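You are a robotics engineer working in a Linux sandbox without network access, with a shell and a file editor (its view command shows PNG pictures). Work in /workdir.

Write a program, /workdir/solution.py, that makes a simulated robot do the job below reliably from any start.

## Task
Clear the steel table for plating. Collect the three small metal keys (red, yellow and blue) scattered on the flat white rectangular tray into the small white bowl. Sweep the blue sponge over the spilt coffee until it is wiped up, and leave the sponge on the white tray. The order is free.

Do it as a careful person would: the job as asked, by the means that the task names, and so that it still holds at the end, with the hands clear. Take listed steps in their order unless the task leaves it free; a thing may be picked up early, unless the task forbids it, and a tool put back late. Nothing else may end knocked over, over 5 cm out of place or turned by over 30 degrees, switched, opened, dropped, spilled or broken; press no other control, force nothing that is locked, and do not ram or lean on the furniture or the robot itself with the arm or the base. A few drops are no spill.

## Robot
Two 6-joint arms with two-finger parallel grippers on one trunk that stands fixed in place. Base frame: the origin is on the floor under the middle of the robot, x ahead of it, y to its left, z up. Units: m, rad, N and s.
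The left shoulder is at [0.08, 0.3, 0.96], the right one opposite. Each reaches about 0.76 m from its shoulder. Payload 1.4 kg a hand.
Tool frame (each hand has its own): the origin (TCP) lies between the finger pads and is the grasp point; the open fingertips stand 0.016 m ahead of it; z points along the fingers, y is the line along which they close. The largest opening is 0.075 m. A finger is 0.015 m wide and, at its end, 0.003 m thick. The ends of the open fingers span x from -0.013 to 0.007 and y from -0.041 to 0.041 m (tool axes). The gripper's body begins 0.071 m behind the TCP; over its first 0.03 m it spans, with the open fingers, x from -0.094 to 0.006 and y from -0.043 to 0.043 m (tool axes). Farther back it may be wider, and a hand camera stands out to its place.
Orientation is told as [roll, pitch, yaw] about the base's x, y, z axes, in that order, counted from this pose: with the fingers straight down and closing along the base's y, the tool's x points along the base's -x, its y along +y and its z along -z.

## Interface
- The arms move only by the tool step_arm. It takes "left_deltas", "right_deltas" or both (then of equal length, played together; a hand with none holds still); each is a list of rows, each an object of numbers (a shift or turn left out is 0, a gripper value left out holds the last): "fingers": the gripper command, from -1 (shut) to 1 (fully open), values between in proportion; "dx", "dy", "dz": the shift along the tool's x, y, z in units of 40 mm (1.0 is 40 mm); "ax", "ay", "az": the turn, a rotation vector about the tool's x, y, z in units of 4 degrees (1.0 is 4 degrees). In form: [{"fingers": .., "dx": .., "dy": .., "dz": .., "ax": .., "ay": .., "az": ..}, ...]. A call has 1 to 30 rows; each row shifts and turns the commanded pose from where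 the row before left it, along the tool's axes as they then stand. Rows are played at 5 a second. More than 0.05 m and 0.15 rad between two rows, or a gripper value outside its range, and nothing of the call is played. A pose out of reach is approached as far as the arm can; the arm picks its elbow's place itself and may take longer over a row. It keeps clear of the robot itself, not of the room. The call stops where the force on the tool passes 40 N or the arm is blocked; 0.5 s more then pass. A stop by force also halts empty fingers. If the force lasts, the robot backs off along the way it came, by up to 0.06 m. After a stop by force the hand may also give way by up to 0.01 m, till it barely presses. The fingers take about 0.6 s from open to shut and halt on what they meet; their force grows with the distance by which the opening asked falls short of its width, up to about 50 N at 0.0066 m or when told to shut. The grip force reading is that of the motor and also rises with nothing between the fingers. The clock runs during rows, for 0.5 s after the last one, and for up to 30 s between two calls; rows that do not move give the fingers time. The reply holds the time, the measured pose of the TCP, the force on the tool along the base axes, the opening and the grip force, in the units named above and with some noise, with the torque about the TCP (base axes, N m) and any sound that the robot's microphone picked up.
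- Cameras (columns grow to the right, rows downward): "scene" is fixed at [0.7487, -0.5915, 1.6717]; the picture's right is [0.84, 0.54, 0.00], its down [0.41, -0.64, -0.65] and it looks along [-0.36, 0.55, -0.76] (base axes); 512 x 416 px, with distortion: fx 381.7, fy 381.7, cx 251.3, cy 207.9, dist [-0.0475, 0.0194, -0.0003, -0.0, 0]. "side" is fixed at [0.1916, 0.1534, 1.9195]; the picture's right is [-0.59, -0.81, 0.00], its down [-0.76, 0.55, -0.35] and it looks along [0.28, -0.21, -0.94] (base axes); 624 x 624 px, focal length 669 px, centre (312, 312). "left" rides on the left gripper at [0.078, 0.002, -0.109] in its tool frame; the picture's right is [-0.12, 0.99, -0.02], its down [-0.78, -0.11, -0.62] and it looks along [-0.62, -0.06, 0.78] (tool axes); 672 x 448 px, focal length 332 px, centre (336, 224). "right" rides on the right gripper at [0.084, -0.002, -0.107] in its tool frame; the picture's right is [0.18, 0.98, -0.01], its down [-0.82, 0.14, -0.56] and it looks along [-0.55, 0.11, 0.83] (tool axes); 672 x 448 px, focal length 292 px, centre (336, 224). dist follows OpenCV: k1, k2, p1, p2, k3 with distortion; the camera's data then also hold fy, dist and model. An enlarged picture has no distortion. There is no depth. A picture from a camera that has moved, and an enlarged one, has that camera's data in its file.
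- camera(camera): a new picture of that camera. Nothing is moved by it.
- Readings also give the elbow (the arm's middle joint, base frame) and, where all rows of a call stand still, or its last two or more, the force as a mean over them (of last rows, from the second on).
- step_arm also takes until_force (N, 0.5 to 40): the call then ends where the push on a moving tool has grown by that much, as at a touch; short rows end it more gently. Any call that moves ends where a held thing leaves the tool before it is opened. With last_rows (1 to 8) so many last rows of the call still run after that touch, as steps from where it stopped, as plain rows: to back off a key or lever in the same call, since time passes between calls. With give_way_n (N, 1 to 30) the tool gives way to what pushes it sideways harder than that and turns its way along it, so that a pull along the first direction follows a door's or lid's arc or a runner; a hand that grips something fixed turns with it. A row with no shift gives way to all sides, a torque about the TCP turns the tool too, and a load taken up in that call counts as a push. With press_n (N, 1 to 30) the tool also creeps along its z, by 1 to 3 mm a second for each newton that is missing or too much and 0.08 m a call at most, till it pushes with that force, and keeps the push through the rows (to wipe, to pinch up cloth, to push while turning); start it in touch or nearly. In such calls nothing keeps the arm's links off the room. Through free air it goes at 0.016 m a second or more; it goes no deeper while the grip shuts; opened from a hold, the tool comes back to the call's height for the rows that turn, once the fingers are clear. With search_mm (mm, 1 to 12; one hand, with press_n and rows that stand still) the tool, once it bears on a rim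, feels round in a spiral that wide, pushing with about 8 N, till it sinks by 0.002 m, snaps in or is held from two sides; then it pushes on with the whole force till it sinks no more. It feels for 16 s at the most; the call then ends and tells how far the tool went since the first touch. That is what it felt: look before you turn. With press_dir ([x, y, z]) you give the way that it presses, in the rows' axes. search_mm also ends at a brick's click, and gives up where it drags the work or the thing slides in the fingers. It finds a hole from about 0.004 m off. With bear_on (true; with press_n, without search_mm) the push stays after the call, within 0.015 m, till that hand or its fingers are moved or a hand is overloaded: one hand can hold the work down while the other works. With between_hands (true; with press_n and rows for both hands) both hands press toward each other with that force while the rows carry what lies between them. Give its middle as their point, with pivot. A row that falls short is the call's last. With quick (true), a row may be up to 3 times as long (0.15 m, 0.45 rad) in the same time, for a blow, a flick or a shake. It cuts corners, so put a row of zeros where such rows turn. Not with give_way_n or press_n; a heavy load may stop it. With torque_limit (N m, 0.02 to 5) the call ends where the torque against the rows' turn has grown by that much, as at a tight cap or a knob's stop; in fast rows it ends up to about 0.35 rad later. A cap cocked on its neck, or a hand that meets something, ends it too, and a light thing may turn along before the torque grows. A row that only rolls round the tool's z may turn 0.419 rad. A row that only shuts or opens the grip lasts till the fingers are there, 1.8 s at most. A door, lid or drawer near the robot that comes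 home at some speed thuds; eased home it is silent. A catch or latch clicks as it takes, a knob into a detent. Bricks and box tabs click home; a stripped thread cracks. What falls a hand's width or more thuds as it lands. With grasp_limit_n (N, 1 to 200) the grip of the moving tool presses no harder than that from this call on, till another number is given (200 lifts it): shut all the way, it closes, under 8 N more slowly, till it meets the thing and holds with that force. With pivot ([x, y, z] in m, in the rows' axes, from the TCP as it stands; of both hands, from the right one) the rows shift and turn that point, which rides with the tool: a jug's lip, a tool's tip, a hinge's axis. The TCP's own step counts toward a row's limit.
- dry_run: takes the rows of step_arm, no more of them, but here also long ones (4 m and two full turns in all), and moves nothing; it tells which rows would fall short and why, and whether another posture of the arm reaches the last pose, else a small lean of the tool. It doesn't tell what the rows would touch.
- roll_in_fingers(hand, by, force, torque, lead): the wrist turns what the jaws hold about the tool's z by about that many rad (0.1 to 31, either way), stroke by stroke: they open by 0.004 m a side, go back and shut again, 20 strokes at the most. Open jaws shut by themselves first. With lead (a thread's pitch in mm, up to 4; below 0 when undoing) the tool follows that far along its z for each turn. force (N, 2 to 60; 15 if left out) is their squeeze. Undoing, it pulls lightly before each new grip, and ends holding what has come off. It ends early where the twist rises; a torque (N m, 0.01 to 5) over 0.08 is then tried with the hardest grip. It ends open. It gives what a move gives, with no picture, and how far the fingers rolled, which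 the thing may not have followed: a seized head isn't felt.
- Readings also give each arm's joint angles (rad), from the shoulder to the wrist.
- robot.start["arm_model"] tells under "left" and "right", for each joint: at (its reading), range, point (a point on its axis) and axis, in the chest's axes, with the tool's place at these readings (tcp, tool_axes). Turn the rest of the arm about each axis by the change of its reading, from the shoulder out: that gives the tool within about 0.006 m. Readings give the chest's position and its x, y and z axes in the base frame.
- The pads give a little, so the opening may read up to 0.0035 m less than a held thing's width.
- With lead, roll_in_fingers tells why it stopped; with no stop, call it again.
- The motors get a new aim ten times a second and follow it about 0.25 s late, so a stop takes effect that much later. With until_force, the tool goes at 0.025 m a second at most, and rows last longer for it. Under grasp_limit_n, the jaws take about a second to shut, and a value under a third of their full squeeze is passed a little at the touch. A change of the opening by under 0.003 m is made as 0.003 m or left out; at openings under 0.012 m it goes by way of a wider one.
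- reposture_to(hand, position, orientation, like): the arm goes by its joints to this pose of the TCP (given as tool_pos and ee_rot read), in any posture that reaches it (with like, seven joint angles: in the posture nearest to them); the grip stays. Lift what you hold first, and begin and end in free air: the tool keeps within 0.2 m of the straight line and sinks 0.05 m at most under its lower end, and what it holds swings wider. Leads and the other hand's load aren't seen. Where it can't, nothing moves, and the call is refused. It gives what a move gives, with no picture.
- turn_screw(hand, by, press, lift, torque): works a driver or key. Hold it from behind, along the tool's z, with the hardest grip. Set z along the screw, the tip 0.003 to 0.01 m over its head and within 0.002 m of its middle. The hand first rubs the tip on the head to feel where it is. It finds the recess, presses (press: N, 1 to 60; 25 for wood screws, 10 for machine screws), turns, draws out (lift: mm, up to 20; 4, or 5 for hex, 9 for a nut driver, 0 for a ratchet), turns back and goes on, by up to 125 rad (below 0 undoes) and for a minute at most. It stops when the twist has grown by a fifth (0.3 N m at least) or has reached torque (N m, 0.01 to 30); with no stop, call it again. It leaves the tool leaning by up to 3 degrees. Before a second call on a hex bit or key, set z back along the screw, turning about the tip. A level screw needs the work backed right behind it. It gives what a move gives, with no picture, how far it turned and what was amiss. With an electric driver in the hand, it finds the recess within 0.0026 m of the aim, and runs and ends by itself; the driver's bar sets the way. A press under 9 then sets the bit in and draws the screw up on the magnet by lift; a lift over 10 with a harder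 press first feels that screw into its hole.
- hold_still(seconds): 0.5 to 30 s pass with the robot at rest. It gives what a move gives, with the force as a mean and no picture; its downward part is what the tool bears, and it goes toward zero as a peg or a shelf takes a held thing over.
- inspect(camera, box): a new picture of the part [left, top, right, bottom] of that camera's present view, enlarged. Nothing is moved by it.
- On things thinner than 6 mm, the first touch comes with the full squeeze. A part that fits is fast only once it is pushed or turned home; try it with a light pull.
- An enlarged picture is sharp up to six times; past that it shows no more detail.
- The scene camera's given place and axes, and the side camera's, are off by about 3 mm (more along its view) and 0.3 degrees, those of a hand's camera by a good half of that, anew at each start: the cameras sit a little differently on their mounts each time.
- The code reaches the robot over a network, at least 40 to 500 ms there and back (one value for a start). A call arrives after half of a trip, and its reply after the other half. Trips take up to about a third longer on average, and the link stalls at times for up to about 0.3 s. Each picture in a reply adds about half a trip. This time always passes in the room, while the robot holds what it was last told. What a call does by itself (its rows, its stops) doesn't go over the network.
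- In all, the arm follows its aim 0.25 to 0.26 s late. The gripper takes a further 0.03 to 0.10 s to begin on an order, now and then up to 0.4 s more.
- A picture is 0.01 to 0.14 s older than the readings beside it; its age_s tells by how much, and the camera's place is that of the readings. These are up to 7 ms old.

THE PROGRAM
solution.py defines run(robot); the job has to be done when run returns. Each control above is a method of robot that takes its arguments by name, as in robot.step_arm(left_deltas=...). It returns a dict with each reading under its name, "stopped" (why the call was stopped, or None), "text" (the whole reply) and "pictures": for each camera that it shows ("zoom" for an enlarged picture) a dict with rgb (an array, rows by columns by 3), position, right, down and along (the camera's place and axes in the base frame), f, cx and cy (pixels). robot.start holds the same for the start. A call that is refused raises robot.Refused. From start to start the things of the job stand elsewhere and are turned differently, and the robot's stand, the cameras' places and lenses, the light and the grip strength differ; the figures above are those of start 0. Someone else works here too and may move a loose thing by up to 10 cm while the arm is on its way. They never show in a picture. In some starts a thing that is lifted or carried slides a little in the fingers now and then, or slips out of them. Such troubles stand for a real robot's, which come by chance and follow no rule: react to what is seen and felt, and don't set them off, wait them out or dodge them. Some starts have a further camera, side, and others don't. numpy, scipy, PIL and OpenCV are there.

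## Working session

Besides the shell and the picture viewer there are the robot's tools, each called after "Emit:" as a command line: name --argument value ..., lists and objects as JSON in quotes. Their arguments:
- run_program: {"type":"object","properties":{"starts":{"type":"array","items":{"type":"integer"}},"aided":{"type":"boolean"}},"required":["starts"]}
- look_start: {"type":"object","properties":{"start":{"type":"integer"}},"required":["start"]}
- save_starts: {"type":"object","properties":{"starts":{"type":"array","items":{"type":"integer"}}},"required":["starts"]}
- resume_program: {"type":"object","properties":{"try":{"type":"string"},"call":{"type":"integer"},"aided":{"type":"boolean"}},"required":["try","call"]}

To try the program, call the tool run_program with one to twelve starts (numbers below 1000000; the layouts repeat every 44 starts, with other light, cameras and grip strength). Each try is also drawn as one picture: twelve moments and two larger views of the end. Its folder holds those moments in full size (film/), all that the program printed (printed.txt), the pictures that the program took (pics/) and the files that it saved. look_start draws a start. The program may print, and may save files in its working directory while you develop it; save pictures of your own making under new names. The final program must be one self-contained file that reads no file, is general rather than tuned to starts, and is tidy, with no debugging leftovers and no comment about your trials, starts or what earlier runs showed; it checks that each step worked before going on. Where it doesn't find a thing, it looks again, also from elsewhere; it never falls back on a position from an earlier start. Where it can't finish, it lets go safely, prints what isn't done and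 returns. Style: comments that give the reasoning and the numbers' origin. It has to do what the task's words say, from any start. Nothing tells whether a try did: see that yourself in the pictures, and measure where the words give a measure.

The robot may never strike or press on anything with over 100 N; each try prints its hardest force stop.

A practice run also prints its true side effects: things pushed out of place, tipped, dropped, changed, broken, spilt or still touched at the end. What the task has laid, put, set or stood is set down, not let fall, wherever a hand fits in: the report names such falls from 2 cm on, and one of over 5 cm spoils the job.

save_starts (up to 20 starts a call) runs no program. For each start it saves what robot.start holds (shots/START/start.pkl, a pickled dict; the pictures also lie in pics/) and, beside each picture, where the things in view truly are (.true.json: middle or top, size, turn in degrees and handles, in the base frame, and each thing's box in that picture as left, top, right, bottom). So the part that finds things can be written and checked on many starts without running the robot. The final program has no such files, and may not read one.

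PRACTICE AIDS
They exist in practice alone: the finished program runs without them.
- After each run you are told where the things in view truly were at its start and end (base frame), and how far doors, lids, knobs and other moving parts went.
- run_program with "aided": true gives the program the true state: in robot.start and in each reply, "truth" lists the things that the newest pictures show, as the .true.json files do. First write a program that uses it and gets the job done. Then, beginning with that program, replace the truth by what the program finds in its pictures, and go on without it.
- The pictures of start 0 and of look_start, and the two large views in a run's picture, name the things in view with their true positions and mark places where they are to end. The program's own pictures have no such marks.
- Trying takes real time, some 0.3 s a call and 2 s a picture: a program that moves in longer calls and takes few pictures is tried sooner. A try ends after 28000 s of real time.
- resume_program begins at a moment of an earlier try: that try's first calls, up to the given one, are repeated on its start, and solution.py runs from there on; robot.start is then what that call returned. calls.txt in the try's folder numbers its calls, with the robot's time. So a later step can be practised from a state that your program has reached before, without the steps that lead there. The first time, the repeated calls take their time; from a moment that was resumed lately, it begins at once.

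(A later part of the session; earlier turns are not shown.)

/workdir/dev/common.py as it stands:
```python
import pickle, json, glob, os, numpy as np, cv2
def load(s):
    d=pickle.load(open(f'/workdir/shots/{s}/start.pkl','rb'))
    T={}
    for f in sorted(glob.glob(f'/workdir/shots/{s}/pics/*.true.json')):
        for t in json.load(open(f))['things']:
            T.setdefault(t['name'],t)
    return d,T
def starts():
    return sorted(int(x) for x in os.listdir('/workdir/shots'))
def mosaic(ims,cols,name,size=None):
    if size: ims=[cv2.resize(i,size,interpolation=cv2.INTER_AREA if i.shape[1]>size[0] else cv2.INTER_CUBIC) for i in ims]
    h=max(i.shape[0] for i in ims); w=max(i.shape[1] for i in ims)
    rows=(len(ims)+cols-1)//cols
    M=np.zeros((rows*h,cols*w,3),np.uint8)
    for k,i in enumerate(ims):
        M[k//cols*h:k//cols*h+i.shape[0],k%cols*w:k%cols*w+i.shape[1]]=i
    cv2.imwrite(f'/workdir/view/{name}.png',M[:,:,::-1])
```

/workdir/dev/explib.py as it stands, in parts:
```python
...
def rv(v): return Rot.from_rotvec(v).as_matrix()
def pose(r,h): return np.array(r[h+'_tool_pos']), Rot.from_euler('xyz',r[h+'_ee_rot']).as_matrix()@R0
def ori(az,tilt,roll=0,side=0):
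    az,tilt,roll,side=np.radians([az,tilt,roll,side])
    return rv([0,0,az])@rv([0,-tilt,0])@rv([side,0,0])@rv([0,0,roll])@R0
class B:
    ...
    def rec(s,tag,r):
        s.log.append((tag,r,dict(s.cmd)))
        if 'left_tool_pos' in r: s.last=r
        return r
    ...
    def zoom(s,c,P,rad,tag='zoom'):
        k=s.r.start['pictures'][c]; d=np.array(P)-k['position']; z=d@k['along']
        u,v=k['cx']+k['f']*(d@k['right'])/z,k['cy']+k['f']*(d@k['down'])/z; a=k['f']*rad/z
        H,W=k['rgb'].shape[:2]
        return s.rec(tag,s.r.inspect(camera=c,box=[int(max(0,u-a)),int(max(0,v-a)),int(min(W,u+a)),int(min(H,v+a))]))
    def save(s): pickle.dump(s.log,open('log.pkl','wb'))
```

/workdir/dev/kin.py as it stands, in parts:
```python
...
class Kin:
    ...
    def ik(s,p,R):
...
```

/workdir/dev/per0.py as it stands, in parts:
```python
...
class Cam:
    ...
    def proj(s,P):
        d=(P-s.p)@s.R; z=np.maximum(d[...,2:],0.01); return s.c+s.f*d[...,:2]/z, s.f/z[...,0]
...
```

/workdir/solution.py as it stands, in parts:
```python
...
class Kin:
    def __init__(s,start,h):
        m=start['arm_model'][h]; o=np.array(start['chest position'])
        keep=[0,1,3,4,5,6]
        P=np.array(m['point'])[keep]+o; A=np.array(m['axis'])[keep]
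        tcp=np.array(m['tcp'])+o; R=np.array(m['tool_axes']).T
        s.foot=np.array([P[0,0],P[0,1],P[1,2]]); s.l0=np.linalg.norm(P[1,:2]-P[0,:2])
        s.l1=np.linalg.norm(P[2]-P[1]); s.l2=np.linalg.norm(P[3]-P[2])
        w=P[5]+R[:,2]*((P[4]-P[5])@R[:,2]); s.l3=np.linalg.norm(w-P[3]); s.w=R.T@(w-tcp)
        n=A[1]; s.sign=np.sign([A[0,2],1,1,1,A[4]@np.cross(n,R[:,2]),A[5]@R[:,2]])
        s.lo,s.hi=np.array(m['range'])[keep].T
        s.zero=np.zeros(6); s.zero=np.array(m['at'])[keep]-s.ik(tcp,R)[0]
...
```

```bash
cd /workdir/dev; cat > fit1.py <<'E'
from common import *; from per0 import *; from kin import *
np.set_printoptions(precision=2,suppress=True,linewidth=200)
D=pickle.load(open('fit0.pkl','rb'))
def chain(st,h,q):
    m=st['arm_model'][h]; keep=[0,1,3,4,5,6]; o=np.array(st['chest position'])
    P=np.array(m['point'])[keep]+o; A=np.array(m['axis'])[keep]; t=np.array(m['tcp'])+o; dq=q-np.array(m['at'])[keep]
    for i in range(6):
        Q=rv(A[i]*dq[i]); t=P[i]+Q@(t-P[i]); P[i+1:]=P[i]+(P[i+1:]-P[i])@Q.T; A[i+1:]=A[i+1:]@Q.T
    return P,A,t
for s,(st,V,K) in D.items():
    for h in ('right','left'):
        k=Kin(st,h); W=np.array([1e3]*3+[57.3*2]*3)
        for name in ('j','j+tool','j+base','j+base+tool','j+base+tool+lash','j+base+tool+rot'):
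            X=[];Y=[]
            for v in V:
                if v['h']!=h: continue
                P,A,t=chain(st,h,v['q']); J=np.vstack([np.cross(A,t-P).T,A.T])
                cols=[J*np.radians(1)]
                if 'base' in name: cols.append(np.vstack([np.eye(3),np.zeros((3,3))])*1e-3*3)
                if 'tool' in name: cols.append(np.vstack([v['R'],np.zeros((3,3))])*1e-3*3)
                if 'rot' in name: cols.append(np.vstack([np.zeros((3,3)),v['R']])*np.radians(1))
                if 'lash' in name: cols.append(J*np.clip((k.ik(*v['cmd'])[0]-v['q'])/0.004,-1,1)*np.radians(1))
                X.append(np.hstack(cols)*W[:,None]); Y.append(v['e'][:6]*W)
            X=np.vstack(X);Y=np.concatenate(Y); c=np.linalg.solve(X.T@X+0.03*np.eye(X.shape[1]),X.T@Y)
            print(s,h,name,((Y-X@c).reshape(-1,6)/W*([1e3]*3+[57.3]*3)).std(0),c)
E
python3 fit1.py
```

```text
0 right j [1.06 4.06 2.41 0.36 0.52 0.26] [-2.1   3.83 -3.83  4.94 -0.8   0.66]
0 right j+tool [1.13 2.25 2.72 0.25 0.35 0.25] [-1.63  3.17 -2.95  4.83 -0.55  1.28 -1.32 -1.2   0.52]
0 right j+base [0.88 0.96 0.62 0.22 0.11 0.24] [-0.29 -0.17  1.66  3.67 -0.12  2.36  7.41 -0.45  1.1 ]
0 right j+base+tool [0.72 0.68 0.52 0.21 0.12 0.24] [-0.45  0.06  1.62  3.47 -0.13  2.29  6.57  0.15  2.23  0.28 -0.61  0.75]
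0 right j+base+tool+lash [0.42 0.51 0.47 0.22 0.12 0.15] [-0.38  0.36  1.02  3.78 -0.11  2.38  6.45 -0.2   1.38  0.21 -0.54  0.23 -0.16 -0.03 -0.01 -0.02  0.04 -0.01]
0 right j+base+tool+rot [0.72 0.68 0.52 0.16 0.09 0.25] [-0.59  0.18  1.57  3.54 -0.05  1.01  6.38  0.53  2.38  0.27 -0.35  0.72 -0.16 -0.2   1.17]
0 left j [0.58 1.16 0.49 0.32 0.14 0.23] [-0.71  0.49 -0.12  1.5  -0.02  0.82]
0 left j+tool [0.49 0.48 0.5  0.29 0.16 0.24] [-0.55  0.15  0.21  1.52  0.03  1.01 -0.32  0.5   0.53]
0 left j+base [0.48 0.56 0.53 0.21 0.25 0.24] [ 0.05 -0.42  0.2   2.11  0.31  1.47  2.39  0.38 -1.5 ]
0 left j+base+tool [0.45 0.45 0.47 0.24 0.22 0.24] [-0.18 -0.12  0.28  1.72  0.2   1.31  1.2   0.34 -0.52 -0.18  0.35  0.39]
0 left j+base+tool+lash [0.26 0.32 0.33 0.24 0.18 0.22] [-0.27  0.1   0.17  1.59  0.16  1.16  0.71  0.15 -0.37 -0.19  0.38  0.15 -0.19 -0.06 -0.07 -0.02 -0.22 -0.06]
0 left j+base+tool+rot [0.4  0.44 0.5  0.09 0.09 0.24] [ 0.13 -0.35  0.37  1.35  0.19  0.7   1.71  1.28 -0.91 -0.04  0.06  0.59 -0.23  0.58 -0.88]
2 right j [0.94 1.24 1.25 0.09 0.29 0.17] [-0.37  1.35 -0.67  1.81 -0.06 -3.72]
2 right j+tool [0.9  1.21 1.26 0.09 0.28 0.17] [-0.34  1.26 -0.75  1.95 -0.04 -3.69  0.09 -0.06  0.35]
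2 right j+base [0.86 1.23 0.74 0.09 0.21 0.17] [-0.07  0.27  0.23  2.14  0.09 -3.45  1.82  0.39 -0.97]
2 right j+base+tool [0.78 0.81 0.58 0.09 0.2  0.17] [-0.04 -0.17  0.63  2.17  0.13 -3.43  2.83  0.95  0.15  1.4   0.03  0.87]
2 right j+base+tool+lash [0.39 0.52 0.5  0.1  0.19 0.13] [ 0.12  0.23  0.04  2.38  0.2  -3.32  2.71  0.42 -0.49  1.13  0.04  0.28 -0.18 -0.06 -0.04 -0.05 -0.02 -0.  ]
2 right j+base+tool+rot [0.79 0.79 0.6  0.09 0.12 0.18] [-0.3  -0.06  0.63  2.22  0.2  -1.99  2.41  1.73  0.35  1.37 -0.44  0.77 -0.26 -0.2  -1.64]
2 left j [1.36 1.44 0.86 0.2  0.12 0.18] [ 0.57  0.65 -0.41 -0.53  1.06  1.17]
2 left j+tool [0.54 0.59 0.75 0.17 0.13 0.18] [ 0.43 -0.15  0.5  -0.5   0.97  1.03 -1.   -0.36  1.03]
2 left j+base [1.23 1.07 1.1  0.23 0.12 0.18] [ 0.85 -0.12  0.28 -0.3   1.18  1.42  1.48 -0.16 -0.58]
2 left j+base+tool [0.56 0.59 0.68 0.14 0.16 0.18] [ 0.12  0.08  0.39 -0.63  0.84  0.78 -0.96 -0.4   0.27 -1.2  -0.26  1.1 ]
2 left j+base+tool+lash [0.45 0.46 0.62 0.09 0.17 0.13] [-0.22  0.18  0.21 -0.56  0.69  0.5  -1.37 -1.22 -0.33 -1.27 -0.19  0.46 -0.06 -0.02 -0.04 -0.01  0.13  0.05]
2 left j+base+tool+rot [0.55 0.59 0.63 0.1  0.14 0.18] [ 0.26  0.2   0.35 -0.44  0.65  0.44 -0.39 -0.05  0.5  -1.19 -0.38  0.97 -0.28 -0.32 -0.46]
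7 right j [0.83 1.62 0.69 0.07 0.22 0.14] [-0.68  1.   -1.48  1.62 -0.69  1.84]
7 right j+tool [0.63 0.65 0.64 0.07 0.2  0.14] [-0.67  0.44  0.13  0.72 -0.68  1.88 -1.5  -0.06 -0.35]
7 right j+base [0.42 0.89 0.52 0.07 0.19 0.14] [-0.6  -0.91  1.26  1.   -0.6   1.92  2.47  1.15 -0.17]
7 right j+base+tool [0.45 0.69 0.48 0.07 0.2  0.14] [-0.66 -0.41  0.89  0.87 -0.65  1.9   1.41  0.8  -0.27 -0.8  -0.12 -0.22]
7 right j+base+tool+lash [0.35 0.35 0.41 0.09 0.16 0.12] [-0.53 -0.04  0.48  0.88 -0.59  1.96  1.49  0.53 -0.16 -0.48 -0.09 -0.63 -0.15 -0.02 -0.   -0.    0.01 -0.1 ]
7 right j+base+tool+rot [0.46 0.69 0.48 0.1  0.16 0.14] [-0.63 -0.34  0.85  0.97 -0.62  0.89  1.52  0.8  -0.14 -0.83  0.15 -0.28 -0.01 -0.16  1.03]
7 left j [1.16 1.12 0.95 0.15 0.13 0.1 ] [ 0.66 -0.2   0.69 -0.03  2.12  3.11]
7 left j+tool [1.08 1.05 0.85 0.14 0.14 0.1 ] [ 0.45 -0.1   0.87 -0.3   2.04  2.91 -0.16 -0.63 -0.56]
7 left j+base [1.1  0.99 0.75 0.14 0.22 0.1 ] [-0.18  0.19  1.25 -0.99  1.7   2.45 -1.85 -1.59  1.78]
7 left j+base+tool [0.99 1.04 0.75 0.13 0.19 0.1 ] [ 0.02  0.26  1.38 -1.17  1.82  2.58 -1.45 -0.81  2.55  0.31 -0.38  0.31]
7 left j+base+tool+lash [0.59 0.54 0.55 0.14 0.17 0.19] [ 0.    0.73  0.76 -1.    1.93  2.68 -0.95 -0.82  2.35  0.85 -0.16 -0.61 -0.28 -0.05 -0.   -0.03  0.02 -0.09]
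7 left j+base+tool+rot [0.95 1.07 0.7  0.15 0.21 0.11] [ 0.25  0.29  1.33 -1.06  1.66  1.52 -0.85 -0.04  2.59  0.28 -0.76  0.26 -0.32 -0.12 -1.25]
```

```bash
cd /workdir/dev; cat > g.py <<'E'
from common import *; from per0 import *
ims=[]
L=pickle.load(open(f'../runs/004_start0/log.pkl','rb'))
idx=[i for i,(t,r,c) in enumerate(L) if i and 'left' in r['pictures']]
i=idx[3]; cam=Cam(L[i][1]['pictures']['left']); p,R=pose(L[i-1][1],'left')
for y in (-.0375,.0375):
    X,Z=np.meshgrid(np.arange(-400,100)*2e-4,np.arange(-400,150)*2e-4)
    uv,_=cam.proj(p+np.stack([X,y+0*X,Z],-1)@R.T)
    im=cv2.remap(cam.rgb,uv.astype('f4'),None,1); im=(255*(im/255.)**0.6).astype('u1'); im[::50]=im[::50]//2; im[:,::50]//=2; im[400]=im[:,400]=(255,0,0); ims.append(im)
# shelf: rectify at several heights in the sponge frame
for z in (0.0,0.08,0.12,0.16):
    acc=[]
    for s in (7,16,6):
        d,T=load(s); c=np.array(T['blue sponge']['corners']); e=c[0]-c[3]; a=np.arctan2(e[1],e[0]); o=np.array(T['blue sponge']['centre']); o[2]=T['flat white tray']['foot_top_z'][0]
        cam=Cam(d['pictures']['side' if s==6 else 'scene'])
        X,Y=np.meshgrid(np.arange(-200,300)*2e-3,-np.arange(-300,250)*2e-3)
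        uv,_=cam.proj(o+np.stack([X,Y,z+0*X],-1)@rv([0,0,a]).T)
        acc.append(cv2.remap(cam.rgb,uv.astype('f4'),None,1).mean(2))
    im=(255*(np.stack(acc,-1)/255.)**0.5).astype('u1'); im[::50]//=2; im[:,::50]//=2; ims.append(im)
mosaic(ims,3,'z')
E
python3 g.py
```

```text
(no output)
```

View /workdir/view/z.png

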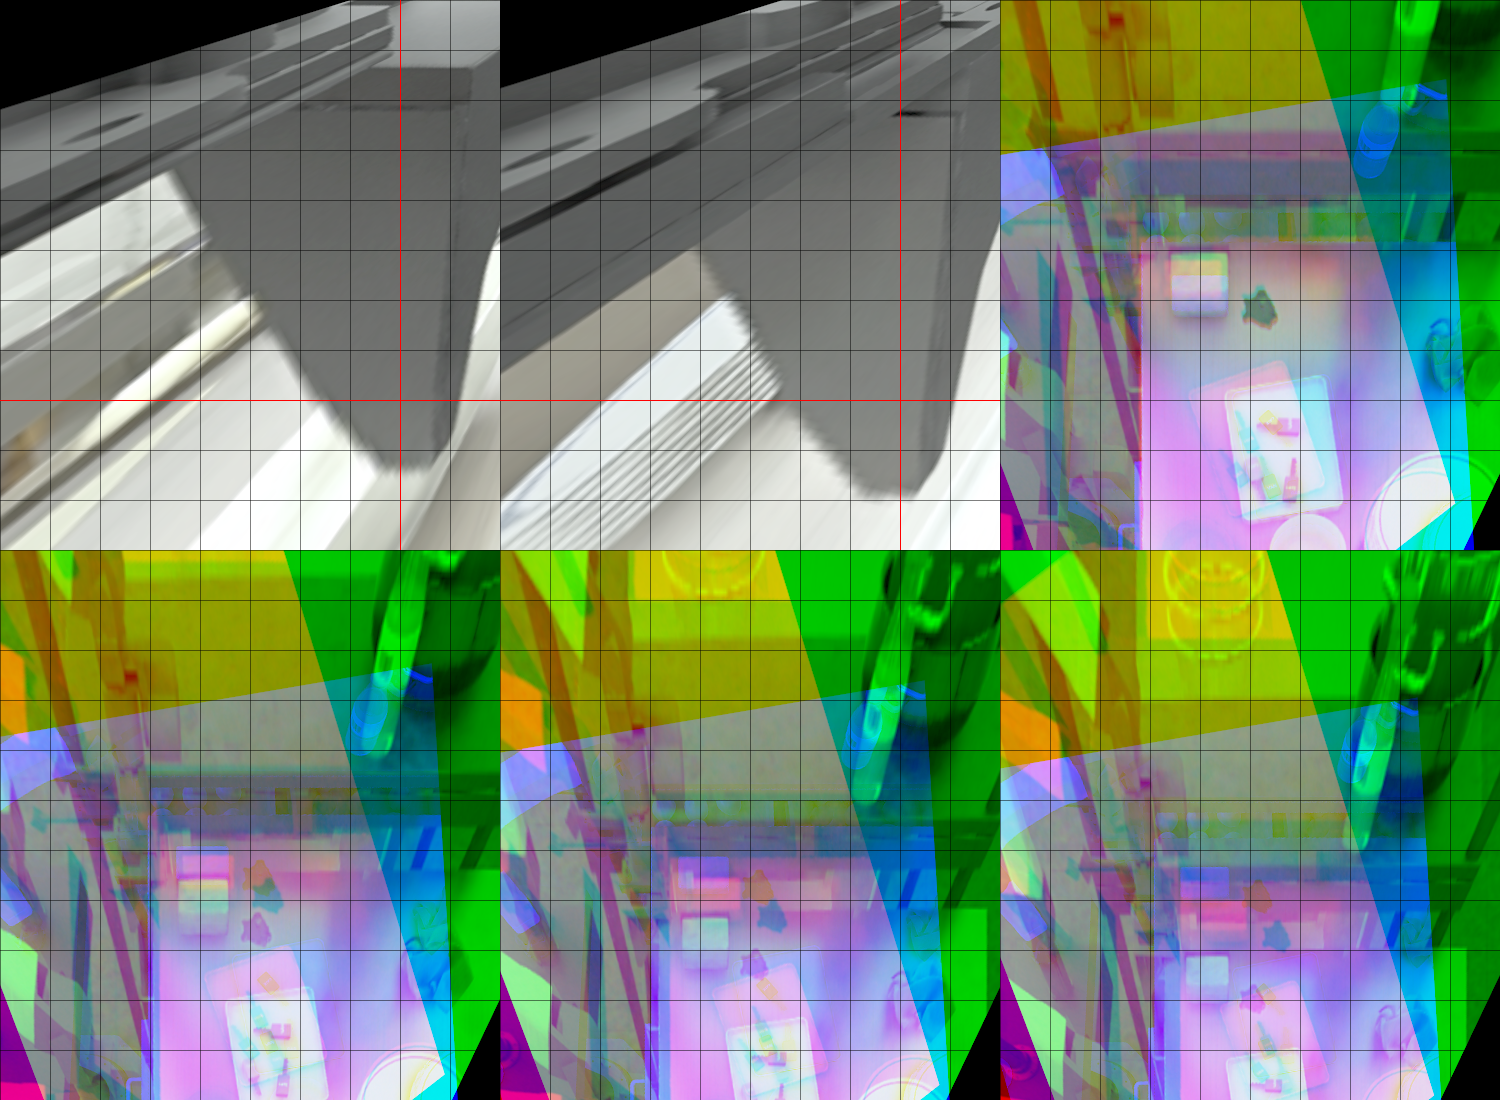

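```bash
cd /workdir/dev; cat > g.py <<'E'
from common import *; from per0 import *; from kin import *; from explib import ori
G=np.array([(a,t,s) for a in range(-180,180,3) for t in range(-15,46,5) for s in (-5,0,5)])
RR=np.array([rv([0,0,np.radians(a)])@rv([np.radians(s),0,0])@ori(0,t) for a,t,s in G])
for s in starts():
    d,T=load(s); out=[]
    for n in ['van key','gas key','gate key']:
        a=np.radians(T[n]['yaw']+90); c=np.array(T[n]['centre'])-[.02*np.cos(a),.02*np.sin(a),.0045]; o=[]
        for h in ('right','left'):
            k=Kin(d,h); P=c-RR@[0.003,0,0.012]
            ok=k.ok(P,RR)&k.ok(P+[0,0,.02],RR)
            mis=abs((G[:,0]-np.degrees(a)+90)%180-90)
            o.append('%2d'%mis[ok].min() if ok.any() else '--')
        out.append('/'.join(o))
    print(s,*out,end='   |   ' if s%3 else '\n')
k=Kin(d,'right')
print()
for r in np.arange(.4,.67,.02):
    P=np.array([.06+r,-.3,.884])-RR@[0.003,0,0.012]; ok=k.ok(P,RR)&k.ok(P+[0,0,.02],RR); print('%.2f:%s'%(r,G[ok,0].max() if ok.any() else None),end=' ')
E
python3 g.py
```

```text
0  0/ 0  1/ 1  0/ 0
1 49/--  1/--  9/--   |   2  1/ 1  5/ 1  1/ 1   |   3 --/ 1 30/12 22/ 1
4  0/ 0  1/ 1  0/ 0   |   5  1/ 1  1/ 1  1/ 1   |   6 --/ 1 --/20 --/ 0
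7 10/ 1 29/-- 31/ 1   |   8 21/ 0 26/37 --/ 1   |   9  1/ 1  1/ 1  1/--
10  1/-- 25/ 1  1/ 1   |   11 19/--  0/21 --/10   |   12  0/21  0/ 0  0/ 0
13  1/ 1  8/ 1  1/ 1   |   14  0/ 0  0/ 0  1/22   |   15  1/ 1  1/32 11/ 1
16 --/-- 33/ 3 55/--   |   17  1/--  0/ 0  1/ 1   |   18  0/ 0  1/ 1  1/ 1
19  0/--  1/29  8/ 1   |   21 23/ 1 10/ 1 --/ 1
22 12/12  5/ 1  0/ 0   |   23 16/ 1 17/ 1  0/ 0   |   24  1/13  1/19  0/ 0
25 --/ 0 --/ 0 --/ 1   |   26 --/ 0 --/--  1/--   |   27 58/ 1 --/-- --/ 1
28  0/ 1 24/ 0  1/ 1   |   29  1/ 1  1/ 4  7/ 1   |   30  1/ 1  0/--  1/37
31  1/40  0/ 3 12/ 0   |   
0.40:126 0.42:126 0.44:123 0.46:123 0.48:123 0.50:123 0.52:123 0.54:123 0.56:120 0.58:60 0.60:54 0.62:45 0.64:30 0.66:None 
```

```bash
cd /workdir && mkdir -p src && cat > src/p1_arm.py <<'E'
import copy
import itertools

import cv2
import numpy as np
from scipy.spatial.transform import Rotation

UP = np.array([0.0, 0.0, 1.0])
HANDS = ("left", "right")
rad = np.radians


class Trouble(Exception):
    """A step did not work; the text says which."""


# ---------------------------------------------------------------- geometry

def unit(v):
    v = np.asarray(v, float)
    return v / np.maximum(np.linalg.norm(v, axis=-1, keepdims=True), 1e-12)


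def length(v):
    return np.linalg.norm(v, axis=-1)


def wrap(angle, period=2 * np.pi):
    return (angle + period / 2) % period - period / 2


def turn(vector):
    return Rotation.from_rotvec(vector).as_matrix()


def turn_vector(matrix):
    return Rotation.from_matrix(matrix).as_rotvec()


def about(axis, angle):
    """Rotation matrices about x, y or z (0, 1, 2) for an array of angles."""
    angle = np.asarray(angle, float)
    i, j = (axis + 1) % 3, (axis + 2) % 3
    m = np.zeros(angle.shape + (3, 3))
    m[..., axis, axis] = 1
    m[..., i, i] = m[..., j, j] = np.cos(angle)
    m[..., j, i] = np.sin(angle)
    m[..., i, j] = -np.sin(angle)
    return m


def level(angle):
    """Horizontal unit vectors at these headings."""
    return about(2, angle)[..., 0]


def heading_of(v):
    return np.arctan2(v[..., 1], v[..., 0])


def attitude(heading, tilt, lean=0.0):
    """Tool axes with the fingers tilted from straight down toward a heading.

    The closing line lies across the heading, and `lean` off the horizontal.
    """
    return about(2, heading) @ about(0, lean) @ about(1, np.pi - np.asarray(tilt))


def placed(points, p, R):
    """Points of a body at one pose or at an array of poses."""
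    return np.asarray(p)[..., None, :] + points @ np.swapaxes(R, -1, -2)


def combinations(*values):
    return [a.ravel() for a in np.meshgrid(*values, indexing="ij")]


class Kinematics:
    """Closed-form model of one arm, with its lengths taken from arm_model.

    The arm is a vertical turning joint, three parallel pitch joints, a wrist
    yaw and a roll. Its angles are counted here from the upright, stretched arm.
    """

    def __init__(self, start, hand):
        model, chest = start["arm_model"][hand], np.array(start["chest position"])
        real = [i for i, (low, high) in enumerate(model["range"]) if high > low]
        point, axis = np.array(model["point"])[real] + chest, np.array(model["axis"])[real]
        tcp, R = np.array(model["tcp"]) + chest, np.array(model["tool_axes"]).T
        z = R[:, 2]
        wrist = point[5] + z * ((point[4] - point[5]) @ z)
        self.foot = np.array([point[0, 0], point[0, 1], point[1, 2]])
        self.offset = length(point[1, :2] - point[0, :2])
        self.links = length(np.diff([point[1], point[2], point[3], wrist], axis=0))
        self.wrist = R.T @ (wrist - tcp)
        sense = np.sign([axis[0, 2], 1, 1, 1, axis[4] @ np.cross(axis[1], z), axis[5] @ z])
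        ends = (np.array(model["range"])[real].T - np.array(model["at"])[real]) * sense
        ends += self.joints(tcp, R)[0]
        self.low, self.high = ends.min(0), ends.max(0)

    def joints(self, p, R):
        """Joint angles for tool poses, and how much stretch the elbow has left (m)."""
        upper, fore, last = self.links
        w = p + R @ self.wrist - self.foot
        swing = heading_of(w)
        local = about(2, -swing) @ R
        pitch = np.arctan2(local[..., 0, 2], local[..., 2, 2]) % (2 * np.pi)
        yaw = -np.arcsin(np.clip(local[..., 1, 2], -1, 1))
        roll = np.arctan2(local[..., 1, 0], local[..., 1, 1])
        out = length(w[..., :2]) - self.offset - last * np.sin(pitch)
        up = w[..., 2] - last * np.cos(pitch)
        span = np.hypot(out, up)
        elbow = np.arccos(np.clip((span**2 - upper**2 - fore**2) / (2 * upper * fore), -1, 1))
        shoulder = np.arctan2(out, up) - np.arctan2(fore * np.sin(elbow),
                                                    upper + fore * np.cos(elbow))
        q = np.stack([swing, shoulder, elbow, pitch - shoulder - elbow, yaw, roll], -1)
        return q, upper + fore - span

    def pose(self, q):
        pitch = np.cumsum(q[..., 1:4], -1)
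        R = (about(2, q[..., 0]) @ about(1, pitch[..., 2])
             @ about(0, q[..., 4]) @ about(2, q[..., 5]))
        out, up = self.offset + np.sin(pitch) @ self.links, np.cos(pitch) @ self.links
        w = self.foot + level(q[..., 0]) * out[..., None] + UP * up[..., None]
        return w - R @ self.wrist, R
E
cat dev/explib.py src/p1_arm.py > solution.py; cat >> solution.py <<'E'
def run(robot):
    b=B(robot); b.show=lambda *a:None
    T={t['name']:t for t in robot.start['truth']}
    K={h:Kinematics(robot.start,h) for h in HANDS}
    def ok(h,p,R):
        q,s=K[h].joints(p,R); return s>0.005 and (q>K[h].low+.06).all() and (q<K[h].high-.06).all()
    def jgo(h,p,R):
        k=K[h]; q0=k.joints(*b.cmd[h])[0]; q1=k.joints(np.array(p),R)[0]
        n=int(np.clip(max(length(p-b.cmd[h][0])/0.02,abs(q1-q0).max()/0.06),2,28)); P,RR=k.pose(np.linspace(q0,q1,n+1))
        rows=[dict(zip(('dx','dy','dz','ax','ay','az'),map(float,[*(RR[i].T@(P[i+1]-P[i])/.04),*(np.degrees(turn_vector(RR[i].T@RR[i+1]))/4)]))) for i in range(n)]+[{'dx':0.0}]*2
        b.cmd[h]=(np.array(p),R); r=b.rec('go',robot.step_arm(**{h+'_deltas':rows}))
        if length(pose(r,h)[0]-p)>0.015: print('off',r['stopped'],[v for k,v in r.items() if 'reach' in k]); b.cmd[h]=pose(r,h)
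    def over(h,P,az=None,t0=10):
        az=heading_of(P-K[h].foot) if az is None else az
        for t in range(t0,85,5):
            if ok(h,P,attitude(az,rad(t))): jgo(h,P,attitude(az,rad(t))); return
        print('no pose')
    c=np.array(T['blue sponge']['corners']); a=heading_of(c[0]-c[3]); S=np.array(T['blue sponge']['centre']); BW=np.array(T['soup bowl']['centre'])
    try:
        for c in ('side','scene'):
            if c in robot.start['pictures']:
                b.zoom(c,T['flat white tray']['centre'],0.18,'ztray'); b.zoom(c,BW,0.12,'zbowl'); b.zoom(c,S+level(a)*.06,0.13,'zsponge')
        for h in HANDS:
            p,R=b.cmd[h]
            if p[2]<0.95: jgo(h,np.array([p[0],p[1],1.0]),attitude(0,rad(20)))
        over('left',S+UP*.09-level(a)*.03,a,25); b.cam('left','hsponge')
        over('left',S+UP*.06-level(a)*.02,a,35); b.cam('left','hsponge')
        over('left',S+UP*.1+level(a)*.06,a,25); b.cam('left','hstain')
        h='right' if BW[1]<.1 else 'left'
        C=np.mean([T[n]['centre'] for n in T if 'key' in n],0)
        over(h,C+UP*.12-unit(C-K[h].foot)*.08); b.cam(h,'hkeys')
        over(h,BW+UP*.13-unit(BW-K[h].foot)*.08); b.cam(h,'hbowl')
        over(h,BW+UP*.07); b.cam(h,'hbowl'); b.zoom('scene',BW,0.15,'zbowl2')
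    finally: b.save()
E
python3 - <<'E'
import sys; sys.path.insert(0,'dev'); sys.path.insert(0,'src')
from common import *; from p1_arm import *; from explib import pose
d,T=load(6)
for h in HANDS:
    k=Kinematics(d,h); p,R=np.array([.5,0,.9]),attitude(.7,.5,.1); q,s=k.joints(p,R); p2,R2=k.pose(q); print(q,p2-p,abs(R2-R).max(),k.low,k.high)
E
```

```text
[-0.68043735  1.23625248  0.          1.89997684 -0.50904388 -1.3534879 ] [-0.02416888  0.01956193 -0.01080839] 1.1102230246251565e-16 [-3.01932783 -1.53609429 -0.2052952  -1.29549447 -1.53582764 -2.0593278 ] [2.58318217 2.05928571 2.8141248  1.77628553 1.53595236 2.0596522 ]
[ 0.55677879  0.78822665  0.83961016  1.02709783 -0.15577366 -0.07892307] [-5.55111512e-17  6.93889390e-18  1.11022302e-16] 1.1102230246251565e-16 [-2.583138   -1.53589991 -0.20542173 -1.29543974 -1.53591425 -2.05944073] [3.019372   2.05948009 2.81399827 1.77634026 1.53586575 2.05953927]
```

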